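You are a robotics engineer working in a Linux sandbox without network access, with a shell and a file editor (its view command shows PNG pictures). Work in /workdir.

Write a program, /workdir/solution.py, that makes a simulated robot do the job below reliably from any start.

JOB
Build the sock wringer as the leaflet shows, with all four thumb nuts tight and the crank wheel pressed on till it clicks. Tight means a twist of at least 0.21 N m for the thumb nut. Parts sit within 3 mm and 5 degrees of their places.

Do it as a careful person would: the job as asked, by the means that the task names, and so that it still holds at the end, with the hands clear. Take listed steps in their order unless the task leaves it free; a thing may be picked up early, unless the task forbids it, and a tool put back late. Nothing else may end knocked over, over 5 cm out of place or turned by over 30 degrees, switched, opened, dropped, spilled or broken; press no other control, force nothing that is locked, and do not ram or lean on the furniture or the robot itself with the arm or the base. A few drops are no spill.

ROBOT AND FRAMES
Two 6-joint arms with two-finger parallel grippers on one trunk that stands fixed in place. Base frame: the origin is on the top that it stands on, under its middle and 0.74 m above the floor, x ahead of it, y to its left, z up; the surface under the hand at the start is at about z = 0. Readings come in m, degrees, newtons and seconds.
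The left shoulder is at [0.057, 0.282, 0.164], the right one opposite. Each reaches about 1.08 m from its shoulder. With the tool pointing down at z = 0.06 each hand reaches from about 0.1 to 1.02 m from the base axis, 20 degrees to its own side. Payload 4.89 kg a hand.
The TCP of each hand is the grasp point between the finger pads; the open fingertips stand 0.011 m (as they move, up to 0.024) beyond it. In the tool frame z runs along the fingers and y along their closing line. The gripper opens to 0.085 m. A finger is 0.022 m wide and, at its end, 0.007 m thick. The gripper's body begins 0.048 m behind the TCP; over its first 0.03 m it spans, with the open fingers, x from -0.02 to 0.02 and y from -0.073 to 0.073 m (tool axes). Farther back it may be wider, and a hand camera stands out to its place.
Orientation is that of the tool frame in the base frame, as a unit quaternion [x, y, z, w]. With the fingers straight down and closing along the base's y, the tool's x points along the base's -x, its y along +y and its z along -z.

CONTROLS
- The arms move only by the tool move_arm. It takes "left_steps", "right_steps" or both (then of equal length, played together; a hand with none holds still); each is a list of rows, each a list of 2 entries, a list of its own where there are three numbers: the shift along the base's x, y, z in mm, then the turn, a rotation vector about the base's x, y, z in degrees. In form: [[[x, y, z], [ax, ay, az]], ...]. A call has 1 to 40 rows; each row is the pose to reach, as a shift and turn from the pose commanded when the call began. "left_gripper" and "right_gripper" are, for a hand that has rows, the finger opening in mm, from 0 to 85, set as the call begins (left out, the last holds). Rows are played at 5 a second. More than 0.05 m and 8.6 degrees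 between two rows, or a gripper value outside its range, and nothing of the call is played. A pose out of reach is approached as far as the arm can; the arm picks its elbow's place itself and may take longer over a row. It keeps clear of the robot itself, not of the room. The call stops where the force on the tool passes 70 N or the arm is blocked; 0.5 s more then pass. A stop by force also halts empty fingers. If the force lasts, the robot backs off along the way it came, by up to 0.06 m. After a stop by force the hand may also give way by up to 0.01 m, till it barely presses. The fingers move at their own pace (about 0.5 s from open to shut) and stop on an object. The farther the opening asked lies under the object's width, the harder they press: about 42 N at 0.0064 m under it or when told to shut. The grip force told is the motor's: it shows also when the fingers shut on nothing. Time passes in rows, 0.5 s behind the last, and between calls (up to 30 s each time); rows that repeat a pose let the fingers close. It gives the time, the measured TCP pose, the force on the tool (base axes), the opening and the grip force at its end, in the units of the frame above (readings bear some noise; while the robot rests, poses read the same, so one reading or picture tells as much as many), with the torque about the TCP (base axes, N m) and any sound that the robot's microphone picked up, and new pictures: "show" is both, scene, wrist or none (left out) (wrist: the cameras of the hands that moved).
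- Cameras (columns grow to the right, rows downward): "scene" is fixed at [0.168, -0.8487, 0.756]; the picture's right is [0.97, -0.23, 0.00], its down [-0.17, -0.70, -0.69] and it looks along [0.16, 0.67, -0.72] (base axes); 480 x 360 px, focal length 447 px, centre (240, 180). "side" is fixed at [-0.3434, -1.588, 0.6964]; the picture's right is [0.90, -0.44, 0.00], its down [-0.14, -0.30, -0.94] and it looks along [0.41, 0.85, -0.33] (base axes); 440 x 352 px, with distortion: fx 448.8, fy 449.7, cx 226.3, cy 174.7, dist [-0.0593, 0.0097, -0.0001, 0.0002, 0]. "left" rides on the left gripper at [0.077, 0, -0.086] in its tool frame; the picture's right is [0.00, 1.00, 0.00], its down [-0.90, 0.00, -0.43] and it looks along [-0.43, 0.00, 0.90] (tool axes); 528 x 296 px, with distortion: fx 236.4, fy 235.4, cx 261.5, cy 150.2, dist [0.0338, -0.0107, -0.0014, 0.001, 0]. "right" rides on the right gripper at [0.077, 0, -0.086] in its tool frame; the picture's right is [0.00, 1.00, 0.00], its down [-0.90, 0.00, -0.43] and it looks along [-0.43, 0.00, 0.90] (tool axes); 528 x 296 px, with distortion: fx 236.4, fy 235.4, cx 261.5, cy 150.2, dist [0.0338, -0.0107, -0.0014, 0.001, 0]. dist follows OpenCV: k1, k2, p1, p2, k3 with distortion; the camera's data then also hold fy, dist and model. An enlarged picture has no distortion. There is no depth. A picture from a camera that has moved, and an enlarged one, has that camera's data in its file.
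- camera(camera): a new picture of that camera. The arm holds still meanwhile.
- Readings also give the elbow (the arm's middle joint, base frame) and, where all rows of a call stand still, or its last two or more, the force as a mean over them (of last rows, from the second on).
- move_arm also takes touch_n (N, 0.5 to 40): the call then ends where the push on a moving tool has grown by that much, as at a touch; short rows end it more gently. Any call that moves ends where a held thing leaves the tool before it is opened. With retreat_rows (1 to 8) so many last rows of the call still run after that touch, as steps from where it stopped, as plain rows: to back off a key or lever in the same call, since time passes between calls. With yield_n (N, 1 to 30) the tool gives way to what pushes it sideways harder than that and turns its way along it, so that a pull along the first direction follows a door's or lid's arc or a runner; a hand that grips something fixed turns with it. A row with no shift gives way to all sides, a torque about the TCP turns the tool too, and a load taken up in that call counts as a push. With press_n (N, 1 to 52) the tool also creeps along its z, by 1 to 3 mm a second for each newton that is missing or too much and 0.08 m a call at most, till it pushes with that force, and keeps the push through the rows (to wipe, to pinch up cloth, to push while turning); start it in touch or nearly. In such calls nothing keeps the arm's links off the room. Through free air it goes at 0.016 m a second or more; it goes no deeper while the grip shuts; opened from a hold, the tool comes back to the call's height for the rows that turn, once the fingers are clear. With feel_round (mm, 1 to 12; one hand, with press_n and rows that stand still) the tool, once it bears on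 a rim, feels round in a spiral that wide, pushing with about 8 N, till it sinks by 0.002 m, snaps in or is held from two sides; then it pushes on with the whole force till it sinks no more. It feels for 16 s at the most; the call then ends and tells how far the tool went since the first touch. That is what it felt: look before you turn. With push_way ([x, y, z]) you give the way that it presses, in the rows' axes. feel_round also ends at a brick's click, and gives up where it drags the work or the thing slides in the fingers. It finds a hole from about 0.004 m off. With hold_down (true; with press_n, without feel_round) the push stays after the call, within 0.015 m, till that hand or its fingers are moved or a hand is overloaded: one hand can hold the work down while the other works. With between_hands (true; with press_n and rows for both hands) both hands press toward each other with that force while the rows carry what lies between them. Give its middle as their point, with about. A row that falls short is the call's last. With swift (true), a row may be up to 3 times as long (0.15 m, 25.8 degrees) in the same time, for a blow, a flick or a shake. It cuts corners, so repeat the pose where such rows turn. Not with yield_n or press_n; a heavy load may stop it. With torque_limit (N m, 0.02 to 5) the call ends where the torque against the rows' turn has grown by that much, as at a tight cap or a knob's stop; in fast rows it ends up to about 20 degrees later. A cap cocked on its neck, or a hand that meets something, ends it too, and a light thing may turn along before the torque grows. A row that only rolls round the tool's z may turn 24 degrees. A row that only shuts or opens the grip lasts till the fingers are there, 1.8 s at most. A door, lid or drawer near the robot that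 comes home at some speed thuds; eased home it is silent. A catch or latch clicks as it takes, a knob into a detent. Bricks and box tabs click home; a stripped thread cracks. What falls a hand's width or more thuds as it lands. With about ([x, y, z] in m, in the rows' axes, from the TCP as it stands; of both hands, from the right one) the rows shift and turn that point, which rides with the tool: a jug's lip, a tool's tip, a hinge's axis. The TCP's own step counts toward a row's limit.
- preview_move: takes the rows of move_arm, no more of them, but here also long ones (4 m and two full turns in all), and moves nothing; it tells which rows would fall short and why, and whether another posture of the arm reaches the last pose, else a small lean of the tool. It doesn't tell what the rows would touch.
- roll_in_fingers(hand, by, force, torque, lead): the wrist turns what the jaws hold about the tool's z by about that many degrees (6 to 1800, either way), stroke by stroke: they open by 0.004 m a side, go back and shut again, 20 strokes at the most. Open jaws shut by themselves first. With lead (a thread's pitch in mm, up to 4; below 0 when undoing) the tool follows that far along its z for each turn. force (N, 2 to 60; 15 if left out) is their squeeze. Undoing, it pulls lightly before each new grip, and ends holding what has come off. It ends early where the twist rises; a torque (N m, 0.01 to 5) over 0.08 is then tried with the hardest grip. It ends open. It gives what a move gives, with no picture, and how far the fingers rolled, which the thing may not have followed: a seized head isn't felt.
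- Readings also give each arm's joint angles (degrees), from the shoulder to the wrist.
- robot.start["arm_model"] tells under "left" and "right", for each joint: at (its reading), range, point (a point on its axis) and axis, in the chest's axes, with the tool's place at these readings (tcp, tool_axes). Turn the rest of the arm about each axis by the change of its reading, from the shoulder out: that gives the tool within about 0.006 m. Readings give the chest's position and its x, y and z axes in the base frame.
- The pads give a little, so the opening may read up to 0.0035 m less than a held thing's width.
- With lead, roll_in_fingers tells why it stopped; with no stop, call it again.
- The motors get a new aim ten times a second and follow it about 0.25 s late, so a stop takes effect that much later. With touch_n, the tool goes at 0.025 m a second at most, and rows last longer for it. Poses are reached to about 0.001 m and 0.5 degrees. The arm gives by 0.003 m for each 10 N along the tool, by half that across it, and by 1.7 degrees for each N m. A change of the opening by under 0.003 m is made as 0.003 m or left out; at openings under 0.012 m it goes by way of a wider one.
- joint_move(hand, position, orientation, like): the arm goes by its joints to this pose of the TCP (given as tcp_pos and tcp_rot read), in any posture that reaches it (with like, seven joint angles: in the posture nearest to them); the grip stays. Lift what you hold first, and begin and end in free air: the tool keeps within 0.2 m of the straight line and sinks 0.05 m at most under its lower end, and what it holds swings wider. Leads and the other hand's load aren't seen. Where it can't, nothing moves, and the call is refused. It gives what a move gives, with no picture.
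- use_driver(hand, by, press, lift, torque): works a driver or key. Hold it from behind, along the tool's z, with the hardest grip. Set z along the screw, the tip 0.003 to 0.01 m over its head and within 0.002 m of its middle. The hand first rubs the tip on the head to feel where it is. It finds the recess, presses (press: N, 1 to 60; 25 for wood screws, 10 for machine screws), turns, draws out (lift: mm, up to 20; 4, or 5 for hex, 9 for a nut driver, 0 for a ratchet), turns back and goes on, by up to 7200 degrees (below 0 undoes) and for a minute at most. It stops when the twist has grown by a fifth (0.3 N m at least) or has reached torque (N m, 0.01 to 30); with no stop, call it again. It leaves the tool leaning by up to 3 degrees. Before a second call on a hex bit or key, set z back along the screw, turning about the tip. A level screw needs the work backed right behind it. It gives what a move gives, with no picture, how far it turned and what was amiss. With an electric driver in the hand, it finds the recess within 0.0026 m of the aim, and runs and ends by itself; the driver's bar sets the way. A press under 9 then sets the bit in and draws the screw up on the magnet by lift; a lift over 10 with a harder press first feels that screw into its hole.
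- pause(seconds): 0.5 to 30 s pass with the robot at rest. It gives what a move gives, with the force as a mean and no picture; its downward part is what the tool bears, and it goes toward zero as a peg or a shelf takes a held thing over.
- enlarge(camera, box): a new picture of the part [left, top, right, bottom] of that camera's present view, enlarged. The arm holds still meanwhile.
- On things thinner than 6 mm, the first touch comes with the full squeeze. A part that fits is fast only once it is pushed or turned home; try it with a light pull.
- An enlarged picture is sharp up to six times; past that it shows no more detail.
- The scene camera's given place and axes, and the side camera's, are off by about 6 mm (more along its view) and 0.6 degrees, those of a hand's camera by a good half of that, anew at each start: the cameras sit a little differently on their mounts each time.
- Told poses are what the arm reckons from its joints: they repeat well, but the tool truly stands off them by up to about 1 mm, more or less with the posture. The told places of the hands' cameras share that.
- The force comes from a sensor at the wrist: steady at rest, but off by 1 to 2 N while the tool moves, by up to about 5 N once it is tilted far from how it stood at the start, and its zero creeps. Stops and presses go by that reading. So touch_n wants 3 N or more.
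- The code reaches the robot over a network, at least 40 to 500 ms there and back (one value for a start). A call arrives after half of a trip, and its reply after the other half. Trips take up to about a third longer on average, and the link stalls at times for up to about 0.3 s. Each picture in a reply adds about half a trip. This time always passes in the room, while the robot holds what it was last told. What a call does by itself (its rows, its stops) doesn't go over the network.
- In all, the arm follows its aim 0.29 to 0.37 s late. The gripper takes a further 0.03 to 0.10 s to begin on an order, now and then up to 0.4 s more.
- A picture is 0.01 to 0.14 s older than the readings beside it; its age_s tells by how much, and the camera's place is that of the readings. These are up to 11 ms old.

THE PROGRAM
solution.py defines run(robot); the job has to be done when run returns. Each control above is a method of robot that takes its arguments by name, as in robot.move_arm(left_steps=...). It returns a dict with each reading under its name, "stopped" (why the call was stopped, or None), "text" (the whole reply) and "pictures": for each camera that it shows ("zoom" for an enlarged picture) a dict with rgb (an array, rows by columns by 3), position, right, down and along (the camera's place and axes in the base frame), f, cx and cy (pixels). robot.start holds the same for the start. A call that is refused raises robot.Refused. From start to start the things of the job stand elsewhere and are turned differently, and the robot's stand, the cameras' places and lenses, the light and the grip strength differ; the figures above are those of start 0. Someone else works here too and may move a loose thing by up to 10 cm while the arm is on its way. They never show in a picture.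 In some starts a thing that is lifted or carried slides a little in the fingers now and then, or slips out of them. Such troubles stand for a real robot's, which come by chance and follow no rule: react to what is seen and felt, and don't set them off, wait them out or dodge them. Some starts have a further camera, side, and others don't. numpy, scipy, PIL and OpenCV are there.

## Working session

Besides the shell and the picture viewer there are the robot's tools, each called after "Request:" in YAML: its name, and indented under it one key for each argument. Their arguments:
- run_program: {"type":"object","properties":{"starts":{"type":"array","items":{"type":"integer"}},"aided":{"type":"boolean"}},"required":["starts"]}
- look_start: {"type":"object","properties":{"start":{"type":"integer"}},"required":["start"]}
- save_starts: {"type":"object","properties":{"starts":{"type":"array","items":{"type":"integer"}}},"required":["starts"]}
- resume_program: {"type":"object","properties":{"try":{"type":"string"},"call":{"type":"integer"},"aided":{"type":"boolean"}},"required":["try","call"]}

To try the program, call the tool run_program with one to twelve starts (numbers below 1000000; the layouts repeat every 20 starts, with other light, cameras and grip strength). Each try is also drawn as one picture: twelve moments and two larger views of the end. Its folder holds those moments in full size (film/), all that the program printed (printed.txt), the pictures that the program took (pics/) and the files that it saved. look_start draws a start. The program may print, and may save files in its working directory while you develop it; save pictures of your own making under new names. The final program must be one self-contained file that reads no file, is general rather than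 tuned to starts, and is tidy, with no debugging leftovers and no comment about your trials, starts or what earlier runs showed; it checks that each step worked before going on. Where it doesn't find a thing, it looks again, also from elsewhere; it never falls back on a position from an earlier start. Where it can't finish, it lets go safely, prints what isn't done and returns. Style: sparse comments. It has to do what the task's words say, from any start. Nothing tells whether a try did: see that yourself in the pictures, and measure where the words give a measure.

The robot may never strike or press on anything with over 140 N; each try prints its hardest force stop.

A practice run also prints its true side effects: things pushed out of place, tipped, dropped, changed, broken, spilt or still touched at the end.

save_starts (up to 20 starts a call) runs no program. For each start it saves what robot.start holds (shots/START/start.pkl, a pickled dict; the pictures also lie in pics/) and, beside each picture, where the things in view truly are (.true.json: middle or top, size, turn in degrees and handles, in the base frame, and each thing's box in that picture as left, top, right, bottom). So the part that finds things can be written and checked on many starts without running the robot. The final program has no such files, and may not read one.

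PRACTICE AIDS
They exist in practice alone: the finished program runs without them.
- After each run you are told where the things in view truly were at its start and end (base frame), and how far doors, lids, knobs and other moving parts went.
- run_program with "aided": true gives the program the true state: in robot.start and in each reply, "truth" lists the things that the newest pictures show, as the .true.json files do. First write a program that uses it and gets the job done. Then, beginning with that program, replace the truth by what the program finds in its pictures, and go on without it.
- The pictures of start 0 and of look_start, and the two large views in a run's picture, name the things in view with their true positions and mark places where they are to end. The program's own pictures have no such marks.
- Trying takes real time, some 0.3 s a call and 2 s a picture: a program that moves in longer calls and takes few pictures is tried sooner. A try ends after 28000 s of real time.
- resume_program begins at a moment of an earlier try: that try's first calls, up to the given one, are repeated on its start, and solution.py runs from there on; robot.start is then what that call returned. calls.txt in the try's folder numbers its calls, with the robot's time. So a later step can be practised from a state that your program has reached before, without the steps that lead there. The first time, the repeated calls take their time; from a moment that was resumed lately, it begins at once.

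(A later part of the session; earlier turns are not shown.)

```bash
cd /workdir && for s in 72 75; do echo "== $s"; cat runs/035_start$s/printed.txt; grep -n -i -E "roll |roll_in|tighten|sound|snap|click|END|Failure|Blocked|recover" runs/035_start$s/log.txt | cut -c1-230 | tail -50; done
```

```text
== 72
calls 892 sim 2349 real 7091 cpu 325
391: 635 1182.8     tighten Move(left w28 o40 rel40 drop0 cost0.38 final lean0 at [315.6  96.4 133.5] ypr[-1.4  0.   0. ])
392: 636 1248.2       > roll_in_fingers left 0 {'hand': 'left', 'by': 1800, 'force': 15, 'torque': 0.3, 'lead': 1} p [314.2  97.6 154.7] F [2.1, -0.8, 1.2] M [0.13, 0.3, -0.02] o 0.0416 0.1 | 
394: 638 1313.5       > roll_in_fingers left 0 {'hand': 'left', 'by': 1800, 'force': 15, 'torque': 0.3, 'lead': 1} p [315.5  96.6 153.4] F [0.9, -0.1, 0.4] M [0.03, 0.12, -0.02] o 0.0413 0.1 | 
396: 640 1349.0       > roll_in_fingers left 0 {'hand': 'left', 'by': 1800, 'force': 15, 'torque': 0.3, 'lead': 1} p [315.8  96.7 153.1] F [1.0, -2.0, 0.5] M [0.31, 0.15, -0.02] o 0.0413 0.1 | the twist at the wrist rose to the to
441: 690 1461.0   tighten Move(right w28 o40 rel40 drop0 cost0.20 final lean0 at [369.2 -64.6 133.5] ypr[-46.4   0.    0. ])
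442: 691 1525.4     > roll_in_fingers right 0 {'hand': 'right', 'by': 1800, 'force': 15, 'torque': 0.3, 'lead': 1} p [368.6 -63.8 158.8] F [0.9, 0.2, 0.1] M [-0.02, 0.16, 0.03] o 0.0413 0.1 | 
444: 694 1591.5     > roll_in_fingers right 0 {'hand': 'right', 'by': 1800, 'force': 15, 'torque': 0.3, 'lead': 1} p [367.7 -64.2 156. ] F [1.2, 0.1, 0.3] M [-0.01, 0.21, 0.02] o 0.0413 0.0 | 
446: 696 1627.3     > roll_in_fingers right 0 {'hand': 'right', 'by': 1800, 'force': 15, 'torque': 0.3, 'lead': 1} p [368.1 -64.4 154.9] F [0.9, 0.1, 0.4] M [-0.01, 0.17, 0.02] o 0.0413 0.1 | the twist at the wrist rose to the tor
484: 746 1724.6   tighten Move(right w28 o40 rel40 drop0 cost0.18 final lean0 at [311.2 -63.5 133.5] ypr[-46.3   0.    0. ])
485: 747 1789.4     > roll_in_fingers right 0 {'hand': 'right', 'by': 1800, 'force': 15, 'torque': 0.3, 'lead': 1} p [309.8 -63.4 157. ] F [1.4, 0.2, 0.0] M [-0.04, 0.24, 0.02] o 0.0413 0.1 | 
487: 749 1854.4     > roll_in_fingers right 0 {'hand': 'right', 'by': 1800, 'force': 15, 'torque': 0.3, 'lead': 1} p [309.5 -63.2 153.9] F [1.0, -0.1, 0.1] M [0.01, 0.19, 0.01] o 0.0413 0.0 | 
489: 752 1892.2     > roll_in_fingers right 0 {'hand': 'right', 'by': 1800, 'force': 15, 'torque': 0.3, 'lead': 1} p [309.7 -63.4 154.5] F [0.9, 0.1, -0.4] M [-0.02, 0.17, 0.03] o 0.0413 0.0 | the twist at the wrist rose to the to
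535: 809 2011.8   tighten Move(left w28 o40 rel40 drop0 cost0.19 final lean0 at [373.2  94.3 133.6] ypr[-46.4   0.    0. ])
536: 810 2074.1     > roll_in_fingers left 0 {'hand': 'left', 'by': 1800, 'force': 15, 'torque': 0.3, 'lead': 1} p [372.6  95.9 157.2] F [0.4, -1.0, 1.3] M [0.19, 0.06, -0.03] o 0.0416 0.1 | 
538: 812 2136.6     > roll_in_fingers left 0 {'hand': 'left', 'by': 1800, 'force': 15, 'torque': 0.3, 'lead': 1} p [372.3  95.5 153.7] F [0.8, -0.4, 1.3] M [0.08, 0.12, -0.01] o 0.0416 0.1 | 
540: 814 2173.3     > roll_in_fingers left 0 {'hand': 'left', 'by': 1800, 'force': 15, 'torque': 0.3, 'lead': 1} p [372.2  95.9 153.5] F [0.6, -1.1, 0.7] M [0.19, 0.1, -0.02] o 0.0419 0.2 | the twist at the wrist rose to the torqu
577: 864 2295.2     text: heard: snap
593: 891 2335.6 END drive roller 0.97 d[ 0.17 -0.76 -0.09] r[-0.01 -0.2   0.36]
594: 891 2335.6 END lower roller 0.77 d[ 0.61 -0.53 -0.47] r[0.13 3.01 1.73]
595: 891 2335.6 END tray 0.97 d[ 0.43 -1.39 -0.46] r[-8.61 -0.78  0.04]
596: 891 2335.6 END crank 0.62 d[ 0.81  0.52 -0.89] r[   0.58 -157.08  -87.31]
597: 891 2335.6 END nut 0.66 d[ 2.49 -2.16  1.96] r[ -0.55  -1.16 -18.61]
598: 891 2335.6 END nut 0.72 d[-0.42 -2.05  1.92] r[-1.64  0.22 20.  ]
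599: 891 2335.6 END nut 0.70 d[ 0.08 -0.78  1.06] r[ -1.06  -1.92 -20.01]
600: 891 2335.6 END nut 0.63 d[ 0.84 -2.18  0.87] r[-0.56 -0.18  0.05]
== 75
calls 828 sim 2178 real 6804 cpu 287
390: 630 1130.8     tighten Move(left w28 o40 rel40 drop0 cost0.16 final lean0 at [446.2 -89.6 133.6] ypr[-3.5  0.   0. ])
391: 631 1195.5       > roll_in_fingers left 0 {'hand': 'left', 'by': 1800, 'force': 15, 'torque': 0.3, 'lead': 1} p [446.3 -85.8 157.3] F [0.4, 0.1, -0.1] M [-0.01, 0.05, -0.04] o 0.0412 0.2 | 
393: 633 1259.8       > roll_in_fingers left 0 {'hand': 'left', 'by': 1800, 'force': 15, 'torque': 0.3, 'lead': 1} p [446.  -85.7 153.5] F [0.3, 0.2, 0.5] M [-0.01, 0.04, -0.04] o 0.0412 0.1 | 
395: 636 1298.8       > roll_in_fingers left 0 {'hand': 'left', 'by': 1800, 'force': 15, 'torque': 0.3, 'lead': 1} p [446.  -85.1 153. ] F [1.0, 0.6, 0.1] M [-0.07, 0.15, -0.05] o 0.0412 0.1 | the twist at the wrist rose to the to
422: 661 1353.1     tighten Move(left w28 o40 rel40 drop0 cost0.22 final lean0 at [285.9 -80.6 133.5] ypr[-1.5  0.   0. ])
423: 662 1418.0       > roll_in_fingers left 0 {'hand': 'left', 'by': 1800, 'force': 15, 'torque': 0.3, 'lead': 1} p [285.9 -79.4 156.2] F [0.8, 0.1, -0.7] M [-0.01, 0.11, -0.03] o 0.0412 0.1 | 
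425: 664 1482.4       > roll_in_fingers left 0 {'hand': 'left', 'by': 1800, 'force': 15, 'torque': 0.3, 'lead': 1} p [286.  -78.6 154.2] F [0.0, 0.6, -0.4] M [-0.07, 0.0, -0.03] o 0.0412 0.0 | 
427: 667 1521.9       > roll_in_fingers left 0 {'hand': 'left', 'by': 1800, 'force': 15, 'torque': 0.3, 'lead': 1} p [285.7 -78.7 154.5] F [-0.1, 0.0, -0.7] M [0.02, -0.02, -0.03] o 0.0412 0.0 | the twist at the wrist rose to the 
452: 693 1574.0     tighten Move(left w28 o40 rel40 drop0 cost0.52 final lean0 at [ 443.5 -143.   133.5] ypr[-16.8   0.    0. ])
453: 694 1640.1       > roll_in_fingers left 0 {'hand': 'left', 'by': 1800, 'force': 15, 'torque': 0.3, 'lead': 1} p [ 443.4 -142.7  157.3] F [0.5, -0.1, -0.1] M [0.03, 0.06, -0.04] o 0.042 0.1 | 
455: 696 1704.2       > roll_in_fingers left 0 {'hand': 'left', 'by': 1800, 'force': 15, 'torque': 0.3, 'lead': 1} p [ 442.6 -142.4  155. ] F [0.3, 0.0, 0.2] M [0.01, 0.03, -0.05] o 0.042 0.0 | 
457: 699 1743.4       > roll_in_fingers left 0 {'hand': 'left', 'by': 1800, 'force': 15, 'torque': 0.3, 'lead': 1} p [ 443.7 -142.8  153.5] F [0.3, 1.0, -0.8] M [-0.16, 0.05, -0.05] o 0.0424 0.1 | the twist at the wrist rose to th
493: 745 1843.1   tighten Move(right w28 o40 rel40 drop0 cost0.19 final lean0 at [ 283.8 -137.3  133.5] ypr[-1.9  0.   0. ])
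494: 746 1907.7     > roll_in_fingers right 0 {'hand': 'right', 'by': 1800, 'force': 15, 'torque': 0.3, 'lead': 1} p [ 283.6 -136.2  157.2] F [-0.1, 0.5, 0.4] M [-0.09, -0.02, 0.04] o 0.042 0.0 | 
496: 749 1973.5     > roll_in_fingers right 0 {'hand': 'right', 'by': 1800, 'force': 15, 'torque': 0.3, 'lead': 1} p [ 283.4 -136.   155.5] F [0.3, -0.2, -0.5] M [0.01, 0.04, 0.01] o 0.042 0.0 | 
498: 752 2013.6     > roll_in_fingers right 0 {'hand': 'right', 'by': 1800, 'force': 15, 'torque': 0.3, 'lead': 1} p [ 283.6 -136.3  153.3] F [0.3, 1.0, -0.5] M [-0.16, 0.04, 0.02] o 0.0424 0.1 | the twist at the wrist rose to the
536: 799 2123.4     text: heard: snap
552: 827 2166.2 END drive roller 0.95 d[ 0.12  0.28 -0.82] r[-0.03 -0.9   0.37]
553: 827 2166.2 END lower roller 0.93 d[-0.67 -0.66 -0.23] r[ 0.   -0.14  0.19]
554: 827 2166.2 END tray 0.97 d[-0.81 -0.19 -0.4 ] r[ 9.52  2.26 -0.68]
555: 827 2166.2 END crank 0.84 d[-0.56 -0.06 -1.08] r[-0.12 -0.08  0.07]
556: 827 2166.2 END nut 0.67 d[-2.93  1.13  2.53] r[ 0.18  1.35 -0.6 ]
557: 827 2166.2 END nut 0.63 d[-1.73  1.41  1.55] r[ 0.92  0.1  20.07]
558: 827 2166.2 END nut 0.69 d[0.13 1.26 2.02] r[ 2.58  0.04 -0.  ]
559: 827 2166.2 END nut 0.75 d[0.08 1.71 1.94] r[  0.98   0.24 -20.01]
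```

```bash
cd /workdir && cat dev/lib.py | head -120; cat dev/hooks.py
```

```text
import glob,pickle,os,sys,time
os.environ.setdefault('OMP_NUM_THREADS','1');os.environ.setdefault('OPENBLAS_NUM_THREADS','1')
for _f in sorted(glob.glob('/workdir/src/*.py')): exec(compile(open(_f).read(),_f,'exec'))
from PIL import Image
np.set_printoptions(precision=4,suppress=True,linewidth=160)
def load(f): return pickle.load(open(f,'rb'))
def draw(view,items,scale=2,others=(),crop=None,gamma=0.8):
    im=cv2.resize(view.rgb,None,fx=scale,fy=scale,interpolation=cv2.INTER_CUBIC)
    im=(255*(im/255.)**gamma).astype('u1')
    for it in items:
        shape,T=it[:2]; col=it[2] if len(it)>2 else (0,255,255)
        _,px,n,w=view.outline(shape,T,[o for o in others if o[1] is not T])
        for p,nn in zip(px,n):
            q=(p+0.5)*scale-0.5; t=np.array([nn[1],-nn[0]])*1.5
            cv2.line(im,tuple(((q-t)*16).astype(int)),tuple(((q+t)*16).astype(int)),col,1,cv2.LINE_AA,4)
    return im
def sheet(ims,out,cols=2,labels=None):
    w=max(i.shape[1] for i in ims);h=max(i.shape[0] for i in ims)
    W=np.zeros((h*((len(ims)+cols-1)//cols),w*cols,3),'u1')
    for k,im in enumerate(ims):
        im=np.ascontiguousarray(im)
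        if labels: cv2.putText(im,str(labels[k]),(3,14),0,0.5,(255,255,0),1,cv2.LINE_AA)
        W[(k//cols)*h:(k//cols)*h+im.shape[0],(k%cols)*w:(k%cols)*w+im.shape[1]]=im
    Image.fromarray(W).save(out)
def show(T): return '%s ypr%s'%(np.round(T[:3,3]*1000,2),np.round(Rotation.from_matrix(T[:3,:3]).as_euler('ZYX',degrees=True),2))

def survey_views(s):
    S=load(f'/workdir/data/survey{s}.pkl')['views']; out=[]
    for i in range(0,24,6):
        r=S[i]['reading']; h=S[i]['hand']; T=pose(Rotation.from_quat(r[h+'_tcp_rot']).as_matrix(),r[h+'_tcp_pos'])
        out.append(View(S[i:i+6],np.eye(4),[(hand_shape(85,True),T)]))
    return out,S[0]['truth']
NAMES={'wringer base':'base','bearing block':'block','rubber spring':'spring','keeper plate':'plate','lower roller':'lower roller','drive roller':'drive roller','top bridge':'bridge','drip tray':'tray','thumb nut':'nut','crank wheel':'crank','roller board':'roller board'}
def rview(run,i,mount=None):
    """(view, record) of a recorded look"""
    d=load(glob.glob(f'/workdir/runs/{run}*/v/{i:03d}.pkl')[0]); v=View.__new__(View)
    v.rgb=cv2.imdecode(d['png'],1); v.f=d['f']; v.centre=d['centre']; v.told=d['told']; v.blurs={}; v.index=i
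    st=load(glob.glob(f'/workdir/runs/{run}*/start.pkl')[0]); a=d['arm']
    d['tool']=v.told@inv(inv(pose(Rotation.from_quat(st[a+'_tcp_rot']).as_matrix(),st[a+'_tcp_pos']))@camera_pose(st['pictures'][a]))
    v.pose=v.told@(d['state']['arms'][d['arm']]['mount'] if mount is None else mount); v.mount=sys.intern(d['arm']); v.covers=[(hand_shape(round(d['opening']/MM),True),d['tool'])]
    return v,d
def rothers(d): return [(SHAPES[n],T) for n,T,_ in d['state']['things']]
class _R: pass
def job_of(run,st):
    d=glob.glob(f'/workdir/runs/{run}*')[0]; r=_R(); r.start=load(d+'/start.pkl'); job=Job(r)
    if isinstance(st,str): st=load(d+f'/v/{int(st):03d}.pkl')['state']
    elif not isinstance(st,dict): st=load(sorted(glob.glob(d+'/cp*.pkl'))[-1] if st is None else d+'/cp%04d.pkl'%st)
    job.arms['left'].readings.update(st['readings']); job.things=[Thing(*t) for t in st['things']]
    for n,a in st['arms'].items():
        A=job.arms[n]; A.mount=a['mount']; A.aim=A.pose; A.hold=a['hold']; A.held=None if a['held'] is None else job.things[a['held']]
    return job
def brief(x): return None if x is None else 'Move(%s w%.0f o%.0f rel%.0f drop%.0f cost%.2f %s lean%.0f)'%(x.arm.name,x.grasp.width*1000,x.opening*1000,x.release*1000,x.drop*1000,x.cost,'final' if x.target.final else 'stage',tilt(x.target.pose@x.grasp.pose))
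def ypr(p,a): return pose(Rotation.from_euler('ZYX',a,degrees=True).as_matrix(),np.array(p)*MM)
def first_job(run): return job_of(run,int(sorted(glob.glob(f'/workdir/runs/{run}*/cp*.pkl'))[0][-8:-4]))

# ---- development hooks (not part of the final program)
import pickle, time, sys, os, traceback, warnings
warnings.filterwarnings("ignore",message="Gimbal")
np.set_printoptions(precision=4,suppress=True,linewidth=200)
_LOG=open('log.txt','a'); _S=dict(calls=0,t=0.0,views=0,job=None,depth=0)
def log(*a):
    _LOG.write('%4d %6.1f '%(_S['calls'],_S['t'])+'  '*_S['depth']+' '.join(str(x) for x in a)+'\n'); _LOG.flush()
def show(T): return '%s ypr%s'%(np.round(T[:3,3]*1000,1),np.round(Rotation.from_matrix(T[:3,:3]).as_euler('ZYX',degrees=True),1))
def diff(A,B,axes=None):
    R=np.eye(3) if axes is None else axes[:3,:3]
    return 'd%s r%s'%(np.round((A[:3,3]-B[:3,3])@R*1000,2),np.round(np.degrees(rotvec(A@inv(B)))@R,2))
_SN={id(s):n for n,s in SHAPES.items()}
class _Robot:
    def __init__(s,r): s.r=r; s.start=r.start; s.Refused=r.Refused
    def __getattr__(s,n):
        f=getattr(s.r,n)
        def g(**k):
            try: r=f(**k)
            except s.r.Refused as e: log('REFUSED',n,e); raise
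            _S['calls']+=1; _S['t']=r.get('time_s',_S['t'])
            if n=='preview_move':
                if 'short' in r['text']: log('preview',r['text'][:300])
            elif n not in('enlarge','camera') and not (n=='pause' and k['seconds']==0.5 and not r['stopped'] and 'sound' not in r['text']):
                h=k.get('hand') or ('left' if 'left_steps' in k else 'right')
                opts={a:(b if not isinstance(b,float) else round(b,2)) for a,b in k.items() if 'steps' not in a}
                if n!='move_arm' or r['stopped'] or 'out of reach' in r['text'] or set(opts)-{h+'_gripper'} or opts and opts[h+'_gripper']<r[h+'_opening']*1000-1:
                    log('>',n,h,len(k.get(h+'_steps',[])),opts,'p',np.round(np.array(r[h+'_tcp_pos'])*1000,1),'F',r[h+'_wrist_force'],'M',r[h+'_wrist_torque'],'o',r[h+'_opening'],r[h+'_grasp_force'],'|',(r['stopped'] or '').replace('the force on the tool changed by as much as was asked','TOUCH').replace('; the commanded pose now lies on the row\'s line, as far along as the tool got','').replace('; the commanded pose is now the measured one',' (M)').replace('stopped in ','').replace(' hand)',')'))
                if _S['job'] and any(a.engaged for a in _S['job'].arms.values()):
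                    o='left' if h=='right' else 'right'; log('   other p',np.round(np.array(r[o+'_tcp_pos'])*1000,1),'F',r[o+'_wrist_force'],'M',r[o+'_wrist_torque'],r[o+'_grasp_force'])
                extra=[l for l in r['text'].split('\n') if not any(l.startswith(p) for p in ('time_s','left_','right_','chest','stopped','stops so far','truth','left joints','right joints'))]
                if extra: log('  text:',' / '.join(extra)[:500])
            return r
        return g
def _brief(x):
    if isinstance(x,Thing): return x.name+show(x.pose)
    if isinstance(x,Arm): return x.name
    if isinstance(x,Move): return 'Move(%s w%.0f o%.0f rel%.0f drop%.0f cost%.2f %s lean%.0f at %s)'%(x.arm.name,x.grasp.width*1000,x.opening*1000,x.release*1000,x.drop*1000,x.cost,'final' if x.target.final else 'stage',tilt(x.target.pose@x.grasp.pose),show(x.target.pose))
    if isinstance(x,Fit): return 'Fit(%.2f/%.2f n%d %s)'%(x.support,x.colour,x.count,show(x.pose))
    if isinstance(x,np.ndarray) and x.shape==(4,4): return show(x)
    if isinstance(x,(tuple,list)): return '['+', '.join(_brief(y) for y in x)+']' if x and isinstance(x[0],(Thing,Fit,str)) else '..'
    if isinstance(x,(str,float,int,bool,np.bool_)) or x is None: return str(x)
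    return '.'
def _trace(cls,name,enter=True):
    f=getattr(cls,name)
    def g(self,*a,**k):
        if enter: log(name,*map(_brief,a)); _S['depth']+=1
        t=time.process_time()
        try: r=f(self,*a,**k)
        except Failure as e: log('!!',name,type(e).__name__,e); raise
        finally:
            if enter: _S['depth']-=1
        if not enter or r is not None: log(name,'->',_brief(r),'%.1fs'%(time.process_time()-t))
        return r
    setattr(cls,name,g)
if QUICK and int(os.getcwd().split('start')[-1]) not in FULL:
    def _tighten(self,move):
        arm,part=move.arm,move.arm.held; log('nut left %.1f'%(self.left_to_go(arm,move.target)*1000)); arm.withdraw(move.release)
        part.seat=moved(move.target.seat,0.0045*EZ); part.pose=self.base.pose@part.seat
    Job.tighten=_tighten
for _n in TRACE_IN:
    if hasattr(Job,_n): _trace(Job,_n)
for _n in TRACE_OUT:
    if hasattr(Job,_n): _trace(Job,_n,False)
_travel=Bench.travel
def _t(self,arm,T,*a,**k):
    try: return _travel(self,arm,T,*a,**k)
    except Failure as e: log('!! travel',arm.name,show(T),e); raise
Bench.travel=_t
def _state(job):
    return dict(things=[(t.name,t.pose,t.seat) for t in job.things],arms={n:dict(mount=a.mount,aim=a.aim,hold=a.hold,held=job.things.index(a.held) if a.held in job.things else None) for n,a in job.arms.items()},
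                readings={k:v for k,v in job.arms['left'].readings.items() if k not in('pictures','truth')},calls=_S['calls'])
_look=Arm.look
def _l(self,points,density):
    v=_look(self,points,density); _S['views']+=1; v.index=_S['views']; os.makedirs('v',exist_ok=True)
    pickle.dump(dict(png=cv2.imencode('.png',v.rgb)[1],f=v.f,centre=v.centre,told=v.pose@inv(self.mount),arm=self.name,tool=self.pose,opening=self.opening,state=_state(_S['job']),why=sys._getframe(1).f_code.co_name),open('v/%03d.pkl'%v.index,'wb'))
    return v
Arm.look=_l
_fit=fit
def fit(shape,start,views,*a,**k):
    r=_fit(shape,start,views,*a,**k); who=sys._getframe(1).f_code.co_name
    if who not in ('refine','find_pads','<genexpr>','settled','<listcomp>') and not (who=='check_hold' and 'prior' in k):
        tool=inv(inv(views[-1].covers[0][1])) if 'hold' in who else None
        log('fit',who,_SN.get(id(shape),'stack'),[v.index for v in views],'sup %.2f n%d'%(r.support,r.count),diff(r.pose,start,tool))
    return r
_ch=Job.check_hold
def _c(self,arm):
    T=arm.held.pose; _ch(self,arm); log('hold',diff(arm.held.pose,T,arm.pose))
Job.check_hold=_c
_refine=refine
def refine(kind,T,views,others,*a,**k):
    r=_refine(kind,T,views,others,*a,**k); who=sys._getframe(1).f_code.co_name
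    if who not in ('detect','locate','<genexpr>','<listcomp>') and not (who=='update' and r.support>0.6): log('refine',who,_SN[id(kind.shape)],[v.index for v in views],_brief(r),diff(r.pose,T))
    return r
_detect=detect
def detect(name,views,*a,**k):
    t=time.process_time(); r=_detect(name,views,*a,**k); log('detect',name,[v.index for v in views],'%.1fs'%(time.process_time()-t),_brief(r)); return r
_find_pads=find_pads
def find_pads(view,tool):
    f=_find_pads(view,tool); log('pads',diff(inv(view.pose)@tool@inv(f.pose)@view.pose,np.eye(4)),round(f.support,2)); return f
_init=Job.__init__
def _i(self,robot):
    if RESUME:
        st=pickle.load(open(RESUME,'rb')); first=pickle.load(open(os.path.dirname(RESUME)+'/start.pkl','rb')); now=robot.start
        robot.start=first; _init(self,robot); rd=self.arms['left'].readings; rd.update(st['readings']); rd.update({k:v for k,v in now.items() if k in st['readings']})
        self.things=[Thing(*t) for t in st['things']]; _S['calls']=st['calls']
        for n,a in st['arms'].items():
            A=self.arms[n]; A.mount=a['mount']; A.aim=a.get('aim',A.pose); A.hold=a['hold']; A.held=None if a['held'] is None else self.things[a['held']]
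        self.survey=lambda:None; pickle.dump(first,open('start.pkl','wb'))
    else:
        _init(self,robot); pickle.dump(robot.start,open('start.pkl','wb'))
    _S['job']=self
Job.__init__=_i
def checkpoint():
    if _S.get('saved')!=_S['calls']:
        _S['saved']=_S['calls']; pickle.dump(_state(_S['job']),open('cp%04d.pkl'%_S['calls'],'wb')); log('== checkpoint',_S['calls'])
def _cp(name):
    f=getattr(Job,name)
    def g(self,*a,**k):
        if not any(x.held for x in self.arms.values()): checkpoint()
        return f(self,*a,**k)
    setattr(Job,name,g)
for _n in CHECKPOINTS:
    if hasattr(Job,_n): _cp(_n)
_run=run
def run(robot):
    t=time.time()
    try: _run(_Robot(robot))
    except SystemExit: log('exit')
    except Exception as e:
        log(traceback.format_exc()); print('CRASH',repr(e),traceback.format_exc().split('\n')[-4].strip())
    if _S['job']: checkpoint()
    print('calls',_S['calls'],'sim %.0f real %.0f cpu %.0f'%(_S['t'],time.time()-t,time.process_time()))
_rec=Job.recover
def _r(self):
    e=str(sys.exc_info()[1]); _S.setdefault('errs',[]).append(e); print('%.0f s: %s'%(_S['t'],e))
    if len(_S['errs'])>=MAXREP and len(set(_S['errs'][-MAXREP:]))==1 and 'slipped' not in e or len(_S['errs'])>MAXERR:
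        print('ABORT'); self.free_hands(); raise SystemExit
    _rec(self)
Job.recover=_r
_locate=locate
def locate(kind,views,box,others):
    t=time.process_time(); r=_locate(kind,views,box,others); log('locate',_SN[id(kind.shape)],[v.index for v in views],'%.1fs'%(time.process_time()-t),_brief(r)); return r
def facing(arm, R, point, height):
    camera = R @ arm.camera
    along = camera[:3, 2]
    return moved(R, point - along * (point[2] - height) / along[2] - camera[:3, 3])
_fin=Job.finish
def _f(self):
    _fin(self)
    if not FINAL_LOOK or not self.named('base'): return
    with suppress(Failure):
        for t in self.named('crank'):
            if t.seat is not None:
                arm=self.arms['right']; out=t.pose[:3,2]
                for yaw in (90,-90):
                    R=turn(EZ,heading(out)+yaw)@DOWN
                    T=facing(arm,R,t.pose[:3,3]-0.02*out,0.3)
                    with suppress(Blocked):
                        self.travel(arm,T,0.085); v=arm.look(self.base.corners(0.03),3.5); self.sight_base([v])
                        for u in self.things:
                            if u.name in('crank','drive roller','lower roller','nut','tray') and u.seat is not None:
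                                f=_refine(KINDS[u.name],u.pose,[v],self.others(u),thorough=True); log('END',u.name,'%.2f'%f.support,diff(f.pose,u.pose,self.base.pose))
                        break
        _fin(self)
Job.finish=_f
```

```bash
cd /workdir && cat src/c_fit.py src/d_find.py
```

```text
# ---------------------------------------------------------------- pictures and model fitting

def stitch(tiles):
    """One picture, with its focal length and centre, from enlargements taken from the same place."""
    f = min(tile["f"] for tile in tiles)
    maps = [np.array([[1, 0, 0.5 - t["cx"]], [0, 1, 0.5 - t["cy"]]]) * f / t["f"] for t in tiles]
    if len(tiles) == 1:
        return np.asarray(tiles[0]["rgb"]), f, -maps[0][:, 2]
    height, width = tiles[0]["rgb"].shape[:2]
    low = np.ceil(np.min([m[:, 2] for m in maps], 0))
    size = tuple(int(n) for n in np.max([m @ (width, height, 1) for m in maps], 0) - low)
    ramps = [np.minimum(np.arange(n), np.arange(n)[::-1]) + 0.01 for n in (height, width)]
    feather = np.minimum(np.minimum.outer(*ramps), 30).astype(np.float32)
    total, weight = 0, 0
    for tile, m in zip(tiles, maps):
        m[:, 2] -= low
        share = cv2.warpAffine(feather, m, size)[..., None] + 1e-6
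        total = total + share * cv2.warpAffine(tile["rgb"], m, size, borderMode=cv2.BORDER_REPLICATE)
        weight = weight + share
    return np.uint8(total / weight + 0.5), f, -low


def camera_pose(picture):
    return frame(np.array(picture["down"], float), picture["along"], picture["position"])


class View:
    """An undistorted picture with its camera; `covers` lists the (shape, pose) of the hand in it."""

    def __init__(self, tiles, mount, covers=()):
        self.rgb, self.f, self.centre = stitch(tiles)
        self.pose, self.mount = camera_pose(tiles[0]) @ mount, mount
        self.covers = list(covers)
        self.blurs = {}

    def tints(self):
        """Log red/green, log blue/green and log brightness against the picture's grey, and how far glare may pale them."""
        logs = np.log(self.blurred(1) + 6)
        tints = np.dstack([logs[..., 0] - logs[..., 1], logs[..., 2] - logs[..., 1], logs[..., 1]])
        some = tints[::5, ::5].reshape(-1, 3)
        grey = some[(np.abs(some[:, :2]) < 0.2).all(1)]
        glare = np.clip((self.blurred(1).max(-1) - 212) / 55, 0, 0.55)
        return np.dstack([tints - np.median(grey if len(grey) > 50 else some, axis=0), glare])

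    @property
    def eye(self):
        return self.pose[:3, 3]

    def local(self, points):
        return (points - self.eye) @ self.pose[:3, :3]

    def pixels(self, local):
        return self.centre + self.f * local[..., :2] / np.maximum(local[..., 2:], 1e-3)

    def project(self, points):
        return self.pixels(self.local(points))

    def ground(self, pixels, height):
        rays = np.column_stack([(pixels - self.centre) / self.f, np.ones(len(pixels))]) @ self.pose[:3, :3].T
        return self.eye + rays * ((height - self.eye[2]) / np.minimum(rays[:, 2], -1e-3))[:, None]

    def inside(self, pixels, margin=2):
        size = np.array(self.rgb.shape[1::-1])
        return ((pixels > margin) & (pixels < size - 1 - margin)).all(-1)

    def blurred(self, sigma):
        level = max(0, round(2 * np.log2(max(sigma, 0.7) / 0.7)))
        if level not in self.blurs:
            self.blurs[level] = cv2.GaussianBlur(self.rgb.astype(np.float32), (0, 0), 0.7 * 2 ** (level / 2))
        return self.blurs[level]

    def unhidden(self, points, others):
        keep = np.ones(len(points), bool)
        if not len(points):
            return keep
        middle = points.mean(0)
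        size = np.linalg.norm(points - middle, axis=1).max()
        sight = self.eye - middle
        for shape, T in [*others, *self.covers]:
            along = np.clip((T[:3, 3] - middle) @ sight / (sight @ sight), 0, 1)
            if np.linalg.norm(middle + along * sight - T[:3, 3]) < size + shape.reach:
                back = inv(T)
                keep &= ~shape.hides(apply(back, points), apply(back, self.eye), 0.4 * MM)
        return keep

    def edges(self, shape, T):
        """The edge points of a shape that face the camera: own frame, pixel, normal in the picture, weight."""
        own, tangents, weights = shape.edges(apply(inv(T), self.eye))
        points = apply(T, own)
        local = self.local(points)
        pixels = self.pixels(local)
        along = self.project(points + tangents @ T[:3, :3].T * MM) - pixels
        keep = (local[:, 2] > 0.02) & (np.linalg.norm(along, axis=1) > 0.15 * self.f * MM / np.abs(local[:, 2]))
        return own[keep], pixels[keep], unit(along[keep, ::-1] * (1, -1)), weights[keep]

    def outline(self, shape, T, others=()):
        """Those edge points that lie in the picture and behind nothing."""
        found = self.edges(shape, T)
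        keep = self.inside(found[1])
        keep[keep] = self.unhidden(apply(T, found[0][keep]), others)
        return [part[keep] for part in found]

    def faces(self, shape, T):
        """Points on the faces of a shape that look towards the camera."""
        sight = unit(apply(inv(T), self.eye) - shape.skin)
        return apply(T, shape.skin[np.sum(sight * shape.skin_normals, 1) > 0.35])


def sample(image, pixels):
    flat = pixels.reshape(len(pixels), -1, 2).astype(np.float32)
    values = cv2.remap(image, flat[..., 0], flat[..., 1], cv2.INTER_LINEAR, borderMode=cv2.BORDER_REPLICATE)
    return values.reshape(pixels.shape[:-1] + image.shape[2:])


def find_edges(view, pixels, normals, reach):
    """For each point the offset along its normal to the likeliest edge, and that edge's strength (0..1)."""
    step = max(0.6, reach / 7)
    count = max(3, int(np.ceil(reach / step))) + 2
    offsets = np.arange(-count, count + 1) * step
    tangents = normals[:, ::-1] * (1, -1)
    grid = (pixels[:, None, None] + offsets[None, :, None, None] * normals[:, None, None]
            + np.array([-1, 0, 1])[None, None, :, None] * max(1.5, step) * tangents[:, None, None])
    values = sample(view.blurred(0.8 * step), grid)
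    profile = values.mean(2)
    slope = np.linalg.norm(profile[:, 2:] - profile[:, :-2], axis=-1) / max(1.0, 1.6 * min(step, 1.0))
    across = np.linalg.norm(values[:, 1:-1, 2] - values[:, 1:-1, 0], axis=-1) * step / max(1.5, step)
    floor = 2.0 + 0.035 * profile[:, 1:-1].mean(-1)
    strength = slope ** 2 / (slope ** 2 + floor ** 2 + 2 * across ** 2)
    before, here, after = slope[:, :-2], slope[:, 1:-1], slope[:, 2:]
    peaks = (here >= before) & (here > after)
    nearness = np.exp(-0.5 * (offsets[2:-2] / max(0.8 * reach, 1.5)) ** 2)
    merit = peaks * strength[:, 1:-1] * (here + 1) ** 0.3 * nearness
    rows, best = np.arange(len(pixels)), merit.argmax(1)
    a, b, c = before[rows, best], here[rows, best], after[rows, best]
    fine = np.clip(0.5 * (a - c) / np.minimum(a - 2 * b + c, -1e-6), -0.5, 0.5)
    return offsets[2:-2][best] + fine * step, strength[:, 1:-1][rows, best] * peaks[rows, best]


def match(view, shape, T, others, reach):
    """Pairs the shape's edge points with edges of the picture, at most `reach` metres off."""
    own, pixels, normals, weights = view.outline(shape, T, others)
    if len(own) < 4:
        return None
    scale = view.f / np.median(view.local(apply(T, own))[:, 2])
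    offsets, strength = find_edges(view, pixels, normals, reach * scale)
    return dict(view=view, own=own, normals=normals, goal=np.sum(pixels * normals, 1) + offsets,
                strength=strength, weights=weights, scale=scale)


def misfit(m, T):
    """Residuals (m) of a match, with their slopes for a nudge of the shape."""
    view = m["view"]
    points = apply(T, m["own"])
    local = view.local(points)
    residuals = (np.sum(view.pixels(local) * m["normals"], 1) - m["goal"]) / m["scale"]
    g = np.column_stack([m["normals"], -np.sum(m["normals"] * local[:, :2], 1) / local[:, 2]])
    g = g * view.f / local[:, 2:] / m["scale"] @ view.pose[:3, :3].T
    return residuals, np.hstack([g, np.cross(points - T[:3, 3], g)])


def trust(m, residuals, reach):
    spread = max(0.35 * reach, 0.7 / m["scale"])
    noise = 0.1 * MM + 0.6 / m["scale"]
    shared = min(1.0, 30 / len(residuals))
    return shared * m["weights"] * m["strength"] / (1 + (residuals / spread) ** 2) ** 2 / noise ** 2


@dataclass
class Fit:
    pose: np.ndarray
    support: float = 0.0
    count: int = 0
    colour: float = 0.0

    @property
    def score(self):
        return self.support + 0.6 * self.colour


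def stiffness(shifts, turns, axes=None):
    """A prior's weights from its spreads (mm, degrees) along the given axes."""
    spread = np.r_[np.broadcast_to(shifts, 3) * MM, np.radians(np.broadcast_to(turns, 3))]
    basis = np.kron(np.eye(2), np.eye(3) if axes is None else axes[:3, :3])
    return basis @ np.diag(spread ** -2.0) @ basis.T


LOOSE = stiffness(3, 8)
FLAT = stiffness((5, 5, 0.03), (0.01, 0.01, 5))


def fit(shape, start, views, others=(), reaches=(3, 2, 1.2, 0.7, 0.5), prior=LOOSE):
    """Draws the shape's pose to the edges in the views, from coarse to fine."""
    T = start
    for reach in np.array(reaches) * MM:
        matches = [m for m in (match(v, shape, T, others, reach) for v in views) if m]
        for _ in range(3):
            H, b = prior.copy(), prior @ np.r_[T[:3, 3] - start[:3, 3], rotvec(T @ inv(start))]
            for m in matches:
                residuals, J = misfit(m, T)
                weighted = J.T * trust(m, residuals, reach)
                H += weighted @ J
                b += weighted @ residuals
            T = nudged(T, -np.linalg.solve(H, b))
    return judge(shape, T, views, others)


def judge(shape, T, views, others=()):
    """The share of the shape's visible edges that the pictures bear out."""
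    good = total = count = 0
    for view in views:
        m = match(view, shape, T, others, 0.8 * MM)
        if m:
            residuals = misfit(m, T)[0]
            slack = 0.25 * MM + 0.5 / m["scale"]
            good += np.sum(m["weights"] * m["strength"] * np.exp(-0.5 * (residuals / slack) ** 2))
            total += m["weights"].sum()
            count += len(residuals)
    return Fit(T, good / max(total, 8.0), count)
# ---------------------------------------------------------------- finding things

def likeness(kind, tints):
    middle, spread = np.float32(kind.tint)
    hue, off = middle * np.float32((1, 1, 0)), tints[..., :3] - middle
    pale = np.clip(-(off @ hue) / (hue @ hue + 0.01), 0, tints[..., 3])[..., None] * hue
    return np.exp(-0.7 * np.sum(((off + pale) / (spread - np.abs(pale) / 3)) ** 2, -1) ** 2)


def resting(shape, R, x, y, ground):
    return placed(R, (x, y, ground - (shape.cloud @ R[2, :3]).min()))


def edge_field(view, shrink):
    """Each pixel's edge strength, as a complex number that points at twice the edge's angle."""
    image = cv2.resize(view.rgb, None, fx=shrink, fy=shrink, interpolation=cv2.INTER_AREA)
    image = cv2.GaussianBlur(image.astype(np.float32), (0, 0), 0.8)
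    slopes = cv2.Sobel(image, -1, 1, 0) / 4 + 1j * cv2.Sobel(image, -1, 0, 1) / 4
    edges = np.sum(slopes ** 2, -1)
    return (edges / (np.abs(edges) + (4 + 0.09 * image.mean(-1)) ** 2)).astype(np.complex64)


def search(kind, view, region, ground, others):
    """Slides the kind's outline over a region (low and high corner); gives (score, pose) of the peaks."""
    shape, pad = kind.shape, 250
    grain = max(1.4 * MM, shape.reach / 35)
    middle = np.r_[np.mean(region, 0), 0]
    shrink = min(1.0, max(view.eye[2], view.local(middle)[2] * (np.ptp(region, axis=0).max() < 0.3)) / view.f / grain)
    edges = edge_field(view, shrink)
    tints = cv2.resize(view.tints, edges.shape[::-1], interpolation=cv2.INTER_AREA)
    colours = np.pad(likeness(kind, tints), pad)
    edges = np.pad(edges, pad)
    height, width = edges.shape
    step = 15 if shape.reach < 0.04 else 5
    rests = [[resting(shape, turn(EZ, yaw) @ turn(axis, tilt), 0, 0, 0) for yaw in np.arange(0, span, step) - span // 2]
             for axis, tilt, span in kind.rests]
    cell = min(44 * grain, 0.15)
    cells = [np.linspace(a, b, int(np.ceil((b - a) / cell)) * 2 + 1)[1::2] for a, b in zip(*region)]
    found = []
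    for x, y in itertools.product(*cells):
        spot = np.array([x, y, ground(x, y)])
        top = spot + rests[0][0][:3, 3]
        corners = view.project(top + np.array([(1, 1, 0), (1, -1, 0), (-1, 1, 0), (-1, -1, 0)]) * cell / 2)
        if view.local(top)[2] < 0.05 or angle(view.eye - top, EZ) > 58 or not view.inside(corners, -20).any():
            continue
        low, high = (np.clip(f(corners, 0) * shrink, -30, (width - 2 * pad + 30, height - 2 * pad + 30)).astype(int) + pad
                     for f in (np.min, np.max))
        if ndimage.uniform_filter(colours[low[1]:high[1] + 1, low[0]:high[0] + 1], 5).max() < 0.3:
            continue
        u, v = np.meshgrid(np.arange(low[0], high[0] + 1), np.arange(low[1], high[1] + 1))
        places = (v * width + u).ravel()[:, None]
        for turns in rests:
            scores = []
            for rest in turns:
                T = moved(rest, spot)
                centre = view.project(T[:3, 3])
                _, pixels, normals, weights = view.edges(shape, T)
                skip = len(pixels) // 70 + 1
                offsets = np.rint((pixels[::skip] - centre) * shrink).astype(int) @ (1, width)
                pattern = weights[::skip] * (normals[::skip] @ (1, -1j)) ** 2 / max(weights[::skip].sum(), 1)
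                score = (edges.take(places + offsets, mode="clip") @ pattern.astype(np.complex64)).real
                faces = view.faces(shape, T)
                offsets = np.rint((view.project(faces[::len(faces) // 25 + 1]) - centre) * shrink).astype(int) @ (1, width)
                scores.append(score + 0.6 * colours.take(places + offsets, mode="clip").sum(1) / max(len(offsets), 1))
            best = np.max(scores, 0).reshape(u.shape)
            for i in np.flatnonzero((best == ndimage.maximum_filter(best, 7)) & (best > 0.45)):
                rest = turns[np.argmax(np.array(scores)[:, i])]
                pixel = (np.array([[u.flat[i], v.flat[i]]]) - pad + 0.5) / shrink - 0.5
                at = view.ground(pixel, spot[2] + rest[2, 3])[0]
                at = view.ground(pixel, ground(*at[:2]) + rest[2, 3])[0]
                if view.unhidden(at[None] + (0, 0, 0.01), others)[0]:
                    found.append((best.flat[i], placed(rest, at)))
    return found


def rate(kind, fitted, views, others):
    """Adds to a fit how much of the thing's faces has the kind's colour."""
    shares = []
    for view in views:
        faces = view.faces(kind.shape, fitted.pose)
        faces = faces[view.inside(view.project(faces))]
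        faces = faces[view.unhidden(faces, others)]
        if len(faces):
            shares.append(likeness(kind, sample(view.tints, view.project(faces)[None])[0]))
    fitted.colour = float(np.concatenate(shares).mean()) if shares else 0.0
    return fitted


def showing(views, T, shape):
    """The views that show a thing. Two cameras never quite agree, so only the better placed one counts."""
    at = T[:3, 3]
    views = [v for v in views if v.local(at)[2] > 0.03 and v.inside(v.project(at), -0.5 * v.f * shape.reach / v.local(at)[2])]
    best = min(views, key=lambda v: angle(v.eye - at, EZ) + 60 * (not v.inside(v.project(at), 10)), default=None)
    return [v for v in views if v.mount is best.mount]


def spun(T, views):
    """The crank's pose, turned about its axis till its handle lies where the views show wood."""
    turns = [T @ turn(EZ, a) for a in range(0, 360, 6)]
    handles = np.array([apply(U, [(0.018, 0, z) for z in (0.01, 0.015, 0.02, 0.025)]) for U in turns])
    wood = sum(likeness(KINDS["block"], sample(v.tints, v.project(handles))).sum(1) for v in views)
    return turns[np.argmax(ndimage.gaussian_filter1d(wood, 1.5, mode="wrap"))] if views else T


def refine(kind, T, views, others, thorough=False):
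    """The best fit near a rough pose; a thorough one also starts from tilted and turned poses."""
    shape, views = kind.shape, showing(views, T, kind.shape)
    coarse = max(1.0, shape.reach / 0.06)
    reaches = (4 * coarse, 2.5 * coarse, 1.5, 1, 0.6)
    if any(kind is KINDS[name] for name in FIXTURES):
        return rate(kind, fit(shape, T, views, others, (7 * coarse, *reaches), FLAT), views, others)
    if kind is KINDS["crank"]:
        T = spun(fit(shape, spun(T, views), views, others, reaches).pose, views)
    best = rate(kind, fit(shape, T, views, others, reaches), views, others)
    if thorough:
        lean = 10 if shape.reach > 0.04 else 20
        starts = [moved(T, z * EZ) for z in (-0.004, 0.004)] + [T @ turn(axis, s * lean) for s in (-1, 1) for axis in np.eye(3)]
        for start in starts + [None] * (kind.flip is not None):
            start = best.pose @ kind.flip if start is None else start
            other = rate(kind, fit(shape, start, views, others, reaches), views, others)
            best = other if other.score > best.score + 0.01 else best
    return best


def overlap(shape, T, other, U):
    """Whether two things would share their room."""
    if distance(T, U) > shape.reach + other.reach:
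        return False
    if shape.reach > other.reach:
        shape, T, other, U = other, U, shape, T
    return other.depth(apply(inv(U) @ T, 0.65 * shape.cloud[::2])).min() < 0


def detect(name, views, region, ground, others, count):
    """Up to `count` things of a kind in a region, the surest first."""
    kind = KINDS[name]
    hints = sorted((hint for v in views for hint in search(kind, v, region, ground, others)), key=lambda h: -h[0])
    solid = [o for o in others if name in BOARDS or all(o[0] is not SHAPES[b] for b in BOARDS)]
    tried, fits = [], []
    for _, T in hints:
        if len(tried) >= 5 * count + (15 if name in BOARDS else 5):
            break
        near = [U for U in tried if distance(T, U) < 0.5 * kind.shape.reach]
        if len(near) >= 4 or any(angle(T[:3, 2], U[:3, 2]) < 20 and (kind.round or abs(T[:3, 0] @ U[:3, 0]) > 0.95)
                                 and distance(T, U) < 0.006 for U in near):
            continue
        if not any(overlap(kind.shape, T, *other) for other in solid):
            tried.append(T)
            fits.append(refine(kind, T, views, others))
    chosen = []
    for f in sorted(fits, key=lambda f: -f.support * f.count ** 0.5 if name in FIXTURES else -f.score):
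        known = solid + [(kind.shape, g.pose) for g in chosen]
        if len(chosen) < count and not any(overlap(kind.shape, f.pose, *other) for other in known):
            chosen.append(f if f.support > 0.5 else refine(kind, f.pose, views, others, thorough=True))
    return chosen


class Evidence:
    """What a view shows of a kind of thing at one grain, for rating many poses at once."""

    def __init__(self, kind, view, middle, grain, others):
        self.view, self.shrink = view, min(1.0, np.linalg.norm(view.eye - middle) / view.f / grain)
        edges = edge_field(view, self.shrink)
        colours = likeness(kind, cv2.resize(view.tints, edges.shape[::-1], interpolation=cv2.INTER_AREA))
        self.edges, self.colours = np.pad(edges, 1), np.pad(colours, 1)
        depths = np.full(self.colours.shape, np.inf)
        for shape, T in others:
            local = view.local(apply(T, shape.cloud))
            np.minimum.at(depths.ravel(), self.index(local), local[:, 2] * (shape is not kind.shape))
        self.depths = ndimage.minimum_filter(depths, 2 + (grain < 3 * MM))
        self.depths[[0, -1]] = self.depths[:, [0, -1]] = 0

    def index(self, local):
        height, width = self.colours.shape
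        pixels = ((self.view.pixels(local) + 0.5) * self.shrink + 1).astype(int)
        return np.clip(pixels[..., 1], 0, height - 1) * width + np.clip(pixels[..., 0], 0, width - 1)

    def read(self, image, local, unseen):
        """The image at points of the camera's frame; `unseen` where a known thing is in front."""
        index = self.index(local)
        return np.where(local[..., 2] < self.depths.take(index), image.take(index), unseen)

    def rate(self, shape, R, at):
        rows, lines, skin = (np.arange(len(a))[::len(a) // n + 1] for a, n in ((shape.rows, 50), (shape.outlines, 12), (shape.skin, 24)))
        density = len(shape.outlines) / max(len(lines), 1) * len(rows) / len(shape.rows)
        rows, lines, skin = shape.rows[rows], shape.outlines[lines], shape.skin[skin]
        sight = unit(np.einsum("nji,nj->ni", R, self.view.eye - at))
        aside = lines[:, 3:4] * unit(np.cross(EZ, sight))[:, None]
        own = np.concatenate([np.broadcast_to(rows[:, :3], (len(R), len(rows), 3)), lines[:, :3] + aside, lines[:, :3] - aside], 1)
        seen = np.maximum(sight @ rows[:, 6:9].T, sight @ rows[:, 9:12].T) > 0.06
        weights = np.hstack([seen * rows[:, 12], density * np.linalg.norm(sight[:, :2], axis=1)[:, None] * np.tile(lines[:, 5], 2)])
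        to_camera, origin = R.swapaxes(1, 2) @ self.view.pose[:3, :3], self.view.local(at)[:, None]
        local = own @ to_camera + origin
        run = np.vstack([rows[:, 3:6], np.tile(EZ, (2 * len(lines), 1))]) @ to_camera
        run = (run[..., :2] - local[..., :2] * run[..., 2:] / local[..., 2:]) @ (1, 1j)
        agreement = -(self.read(self.edges, local, 0) * run.conj() ** 2).real / np.maximum(np.abs(run), 0.3) ** 2
        return (weights * agreement).sum(1) / weights.sum(1) + 0.6 * self.read(self.colours, 0.8 * skin @ to_camera + origin, 0.2).mean(1)


def buried(shape, R, at, others):
    """For many poses, the share of a thing that would lie inside the table or other things."""
    core = 0.75 * shape.cloud[::len(shape.cloud) // 14] @ R.swapaxes(1, 2) + at[:, None]
    inside = core[..., 2] < 0
    for other, U in others:
        near = other.depth(apply(inv(U), at)) < shape.reach
        inside[near] |= other.depth(apply(inv(U), core[near])) < -2 * MM
    return inside.mean(1)


def sunk(shape, T, others):
    """How deep a thing would reach into the table or other things."""
    cloud = apply(T, shape.cloud[::3])
    near = [other.depth(apply(inv(U), cloud)).min() for other, U in others if distance(T, U) < shape.reach + other.reach]
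    return -min([cloud[:, 2].min(), *near])


def locate(kind, views, box, others):
    """The best fit of a thing that may lie anyhow within a box: many random poses, each bettered by small trials."""
    shape, random = kind.shape, np.random.default_rng(0)
    coarse, middle = np.clip(shape.reach / 10, 2.5 * MM, 6 * MM), np.mean(box, 0)
    levels = [[Evidence(kind, view, middle, grain, others) for view in views] for grain in (coarse, coarse / 2)]

    def rating(level, R, at):
        return np.mean([evidence.rate(shape, R, at) for evidence in level], 0) - buried(shape, R, at, others)

    at = random.uniform(*box, (400000, 3))
    colours = np.array([e.read(e.colours, e.view.local(at), np.nan) for e in levels[0]])
    odds = (np.nansum(colours, 0) / (np.isfinite(colours).sum(0) + 0.3)) ** 4 + 1e-9
    at = at[random.choice(len(at), 40000, p=odds / odds.sum())]
    turns = Rotation.from_rotvec(np.outer(random.uniform(0, 2 * np.pi, len(at)), EZ))
    rests = np.array([turn(axis, degrees)[:3, :3] for axis, degrees, _ in kind.rests])
    R = turns.as_matrix() @ rests[random.integers(len(rests), size=len(at))]
    R[::2] = Rotation.from_quat(random.normal(size=(len(at) // 2, 4))).as_matrix()
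    scores = np.concatenate([rating(levels[0], *part) for part in zip(np.split(R, 8), np.split(at, 8))])
    radii = np.array([np.linalg.norm(np.delete(shape.cloud, k, 1), axis=1).max() for k in range(3)])
    for level, count, step in ((levels[0], 500, coarse), (levels[1], 80, coarse / 2)):
        order = np.argsort(-scores)
        cells = np.column_stack([at[order] // (3 * step), np.rint(1.4 * R[order, :, 2] * np.sign(R[order, 2, 2:]))])
        keep = order[np.sort(np.unique(cells, axis=0, return_index=True)[1])[:count]]
        R, at, each = R[keep], at[keep], np.arange(len(keep))
        for spread in step * np.geomspace(1.2, 0.3, 12):
            trials = random.normal(size=(len(keep), 12, 6)) * spread * (np.arange(12) > 0)[:, None]
            trials[:, 10:, 5] *= radii[2] / spread
            turns = Rotation.from_rotvec(trials[..., 3:].reshape(-1, 3) / radii).as_matrix()
            R, at = np.repeat(R, 12, 0) @ turns, np.repeat(at, 12, 0) + trials[..., :3].reshape(-1, 3)
            scores = rating(level, R, at)
            best = 12 * each + scores.reshape(-1, 12).argmax(1)
            R, at, scores = R[best], at[best], scores[best]
    starts = [T for T in (pose(R[i], at[i]) for i in np.argsort(-scores)) if sunk(shape, T, others) < 10 * MM]
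    fits = sorted((refine(kind, T, views, others) for T in starts[:10]), key=lambda f: -f.score)
    fits = [refine(kind, f.pose, views, others, thorough=True) for f in fits[:3]]
    clear = [f for f in fits if sunk(shape, f.pose, others) < min(8 * MM, 0.5 * shape.reach)]
    return max(clear, key=lambda f: f.score, default=Fit(np.eye(4)))
```

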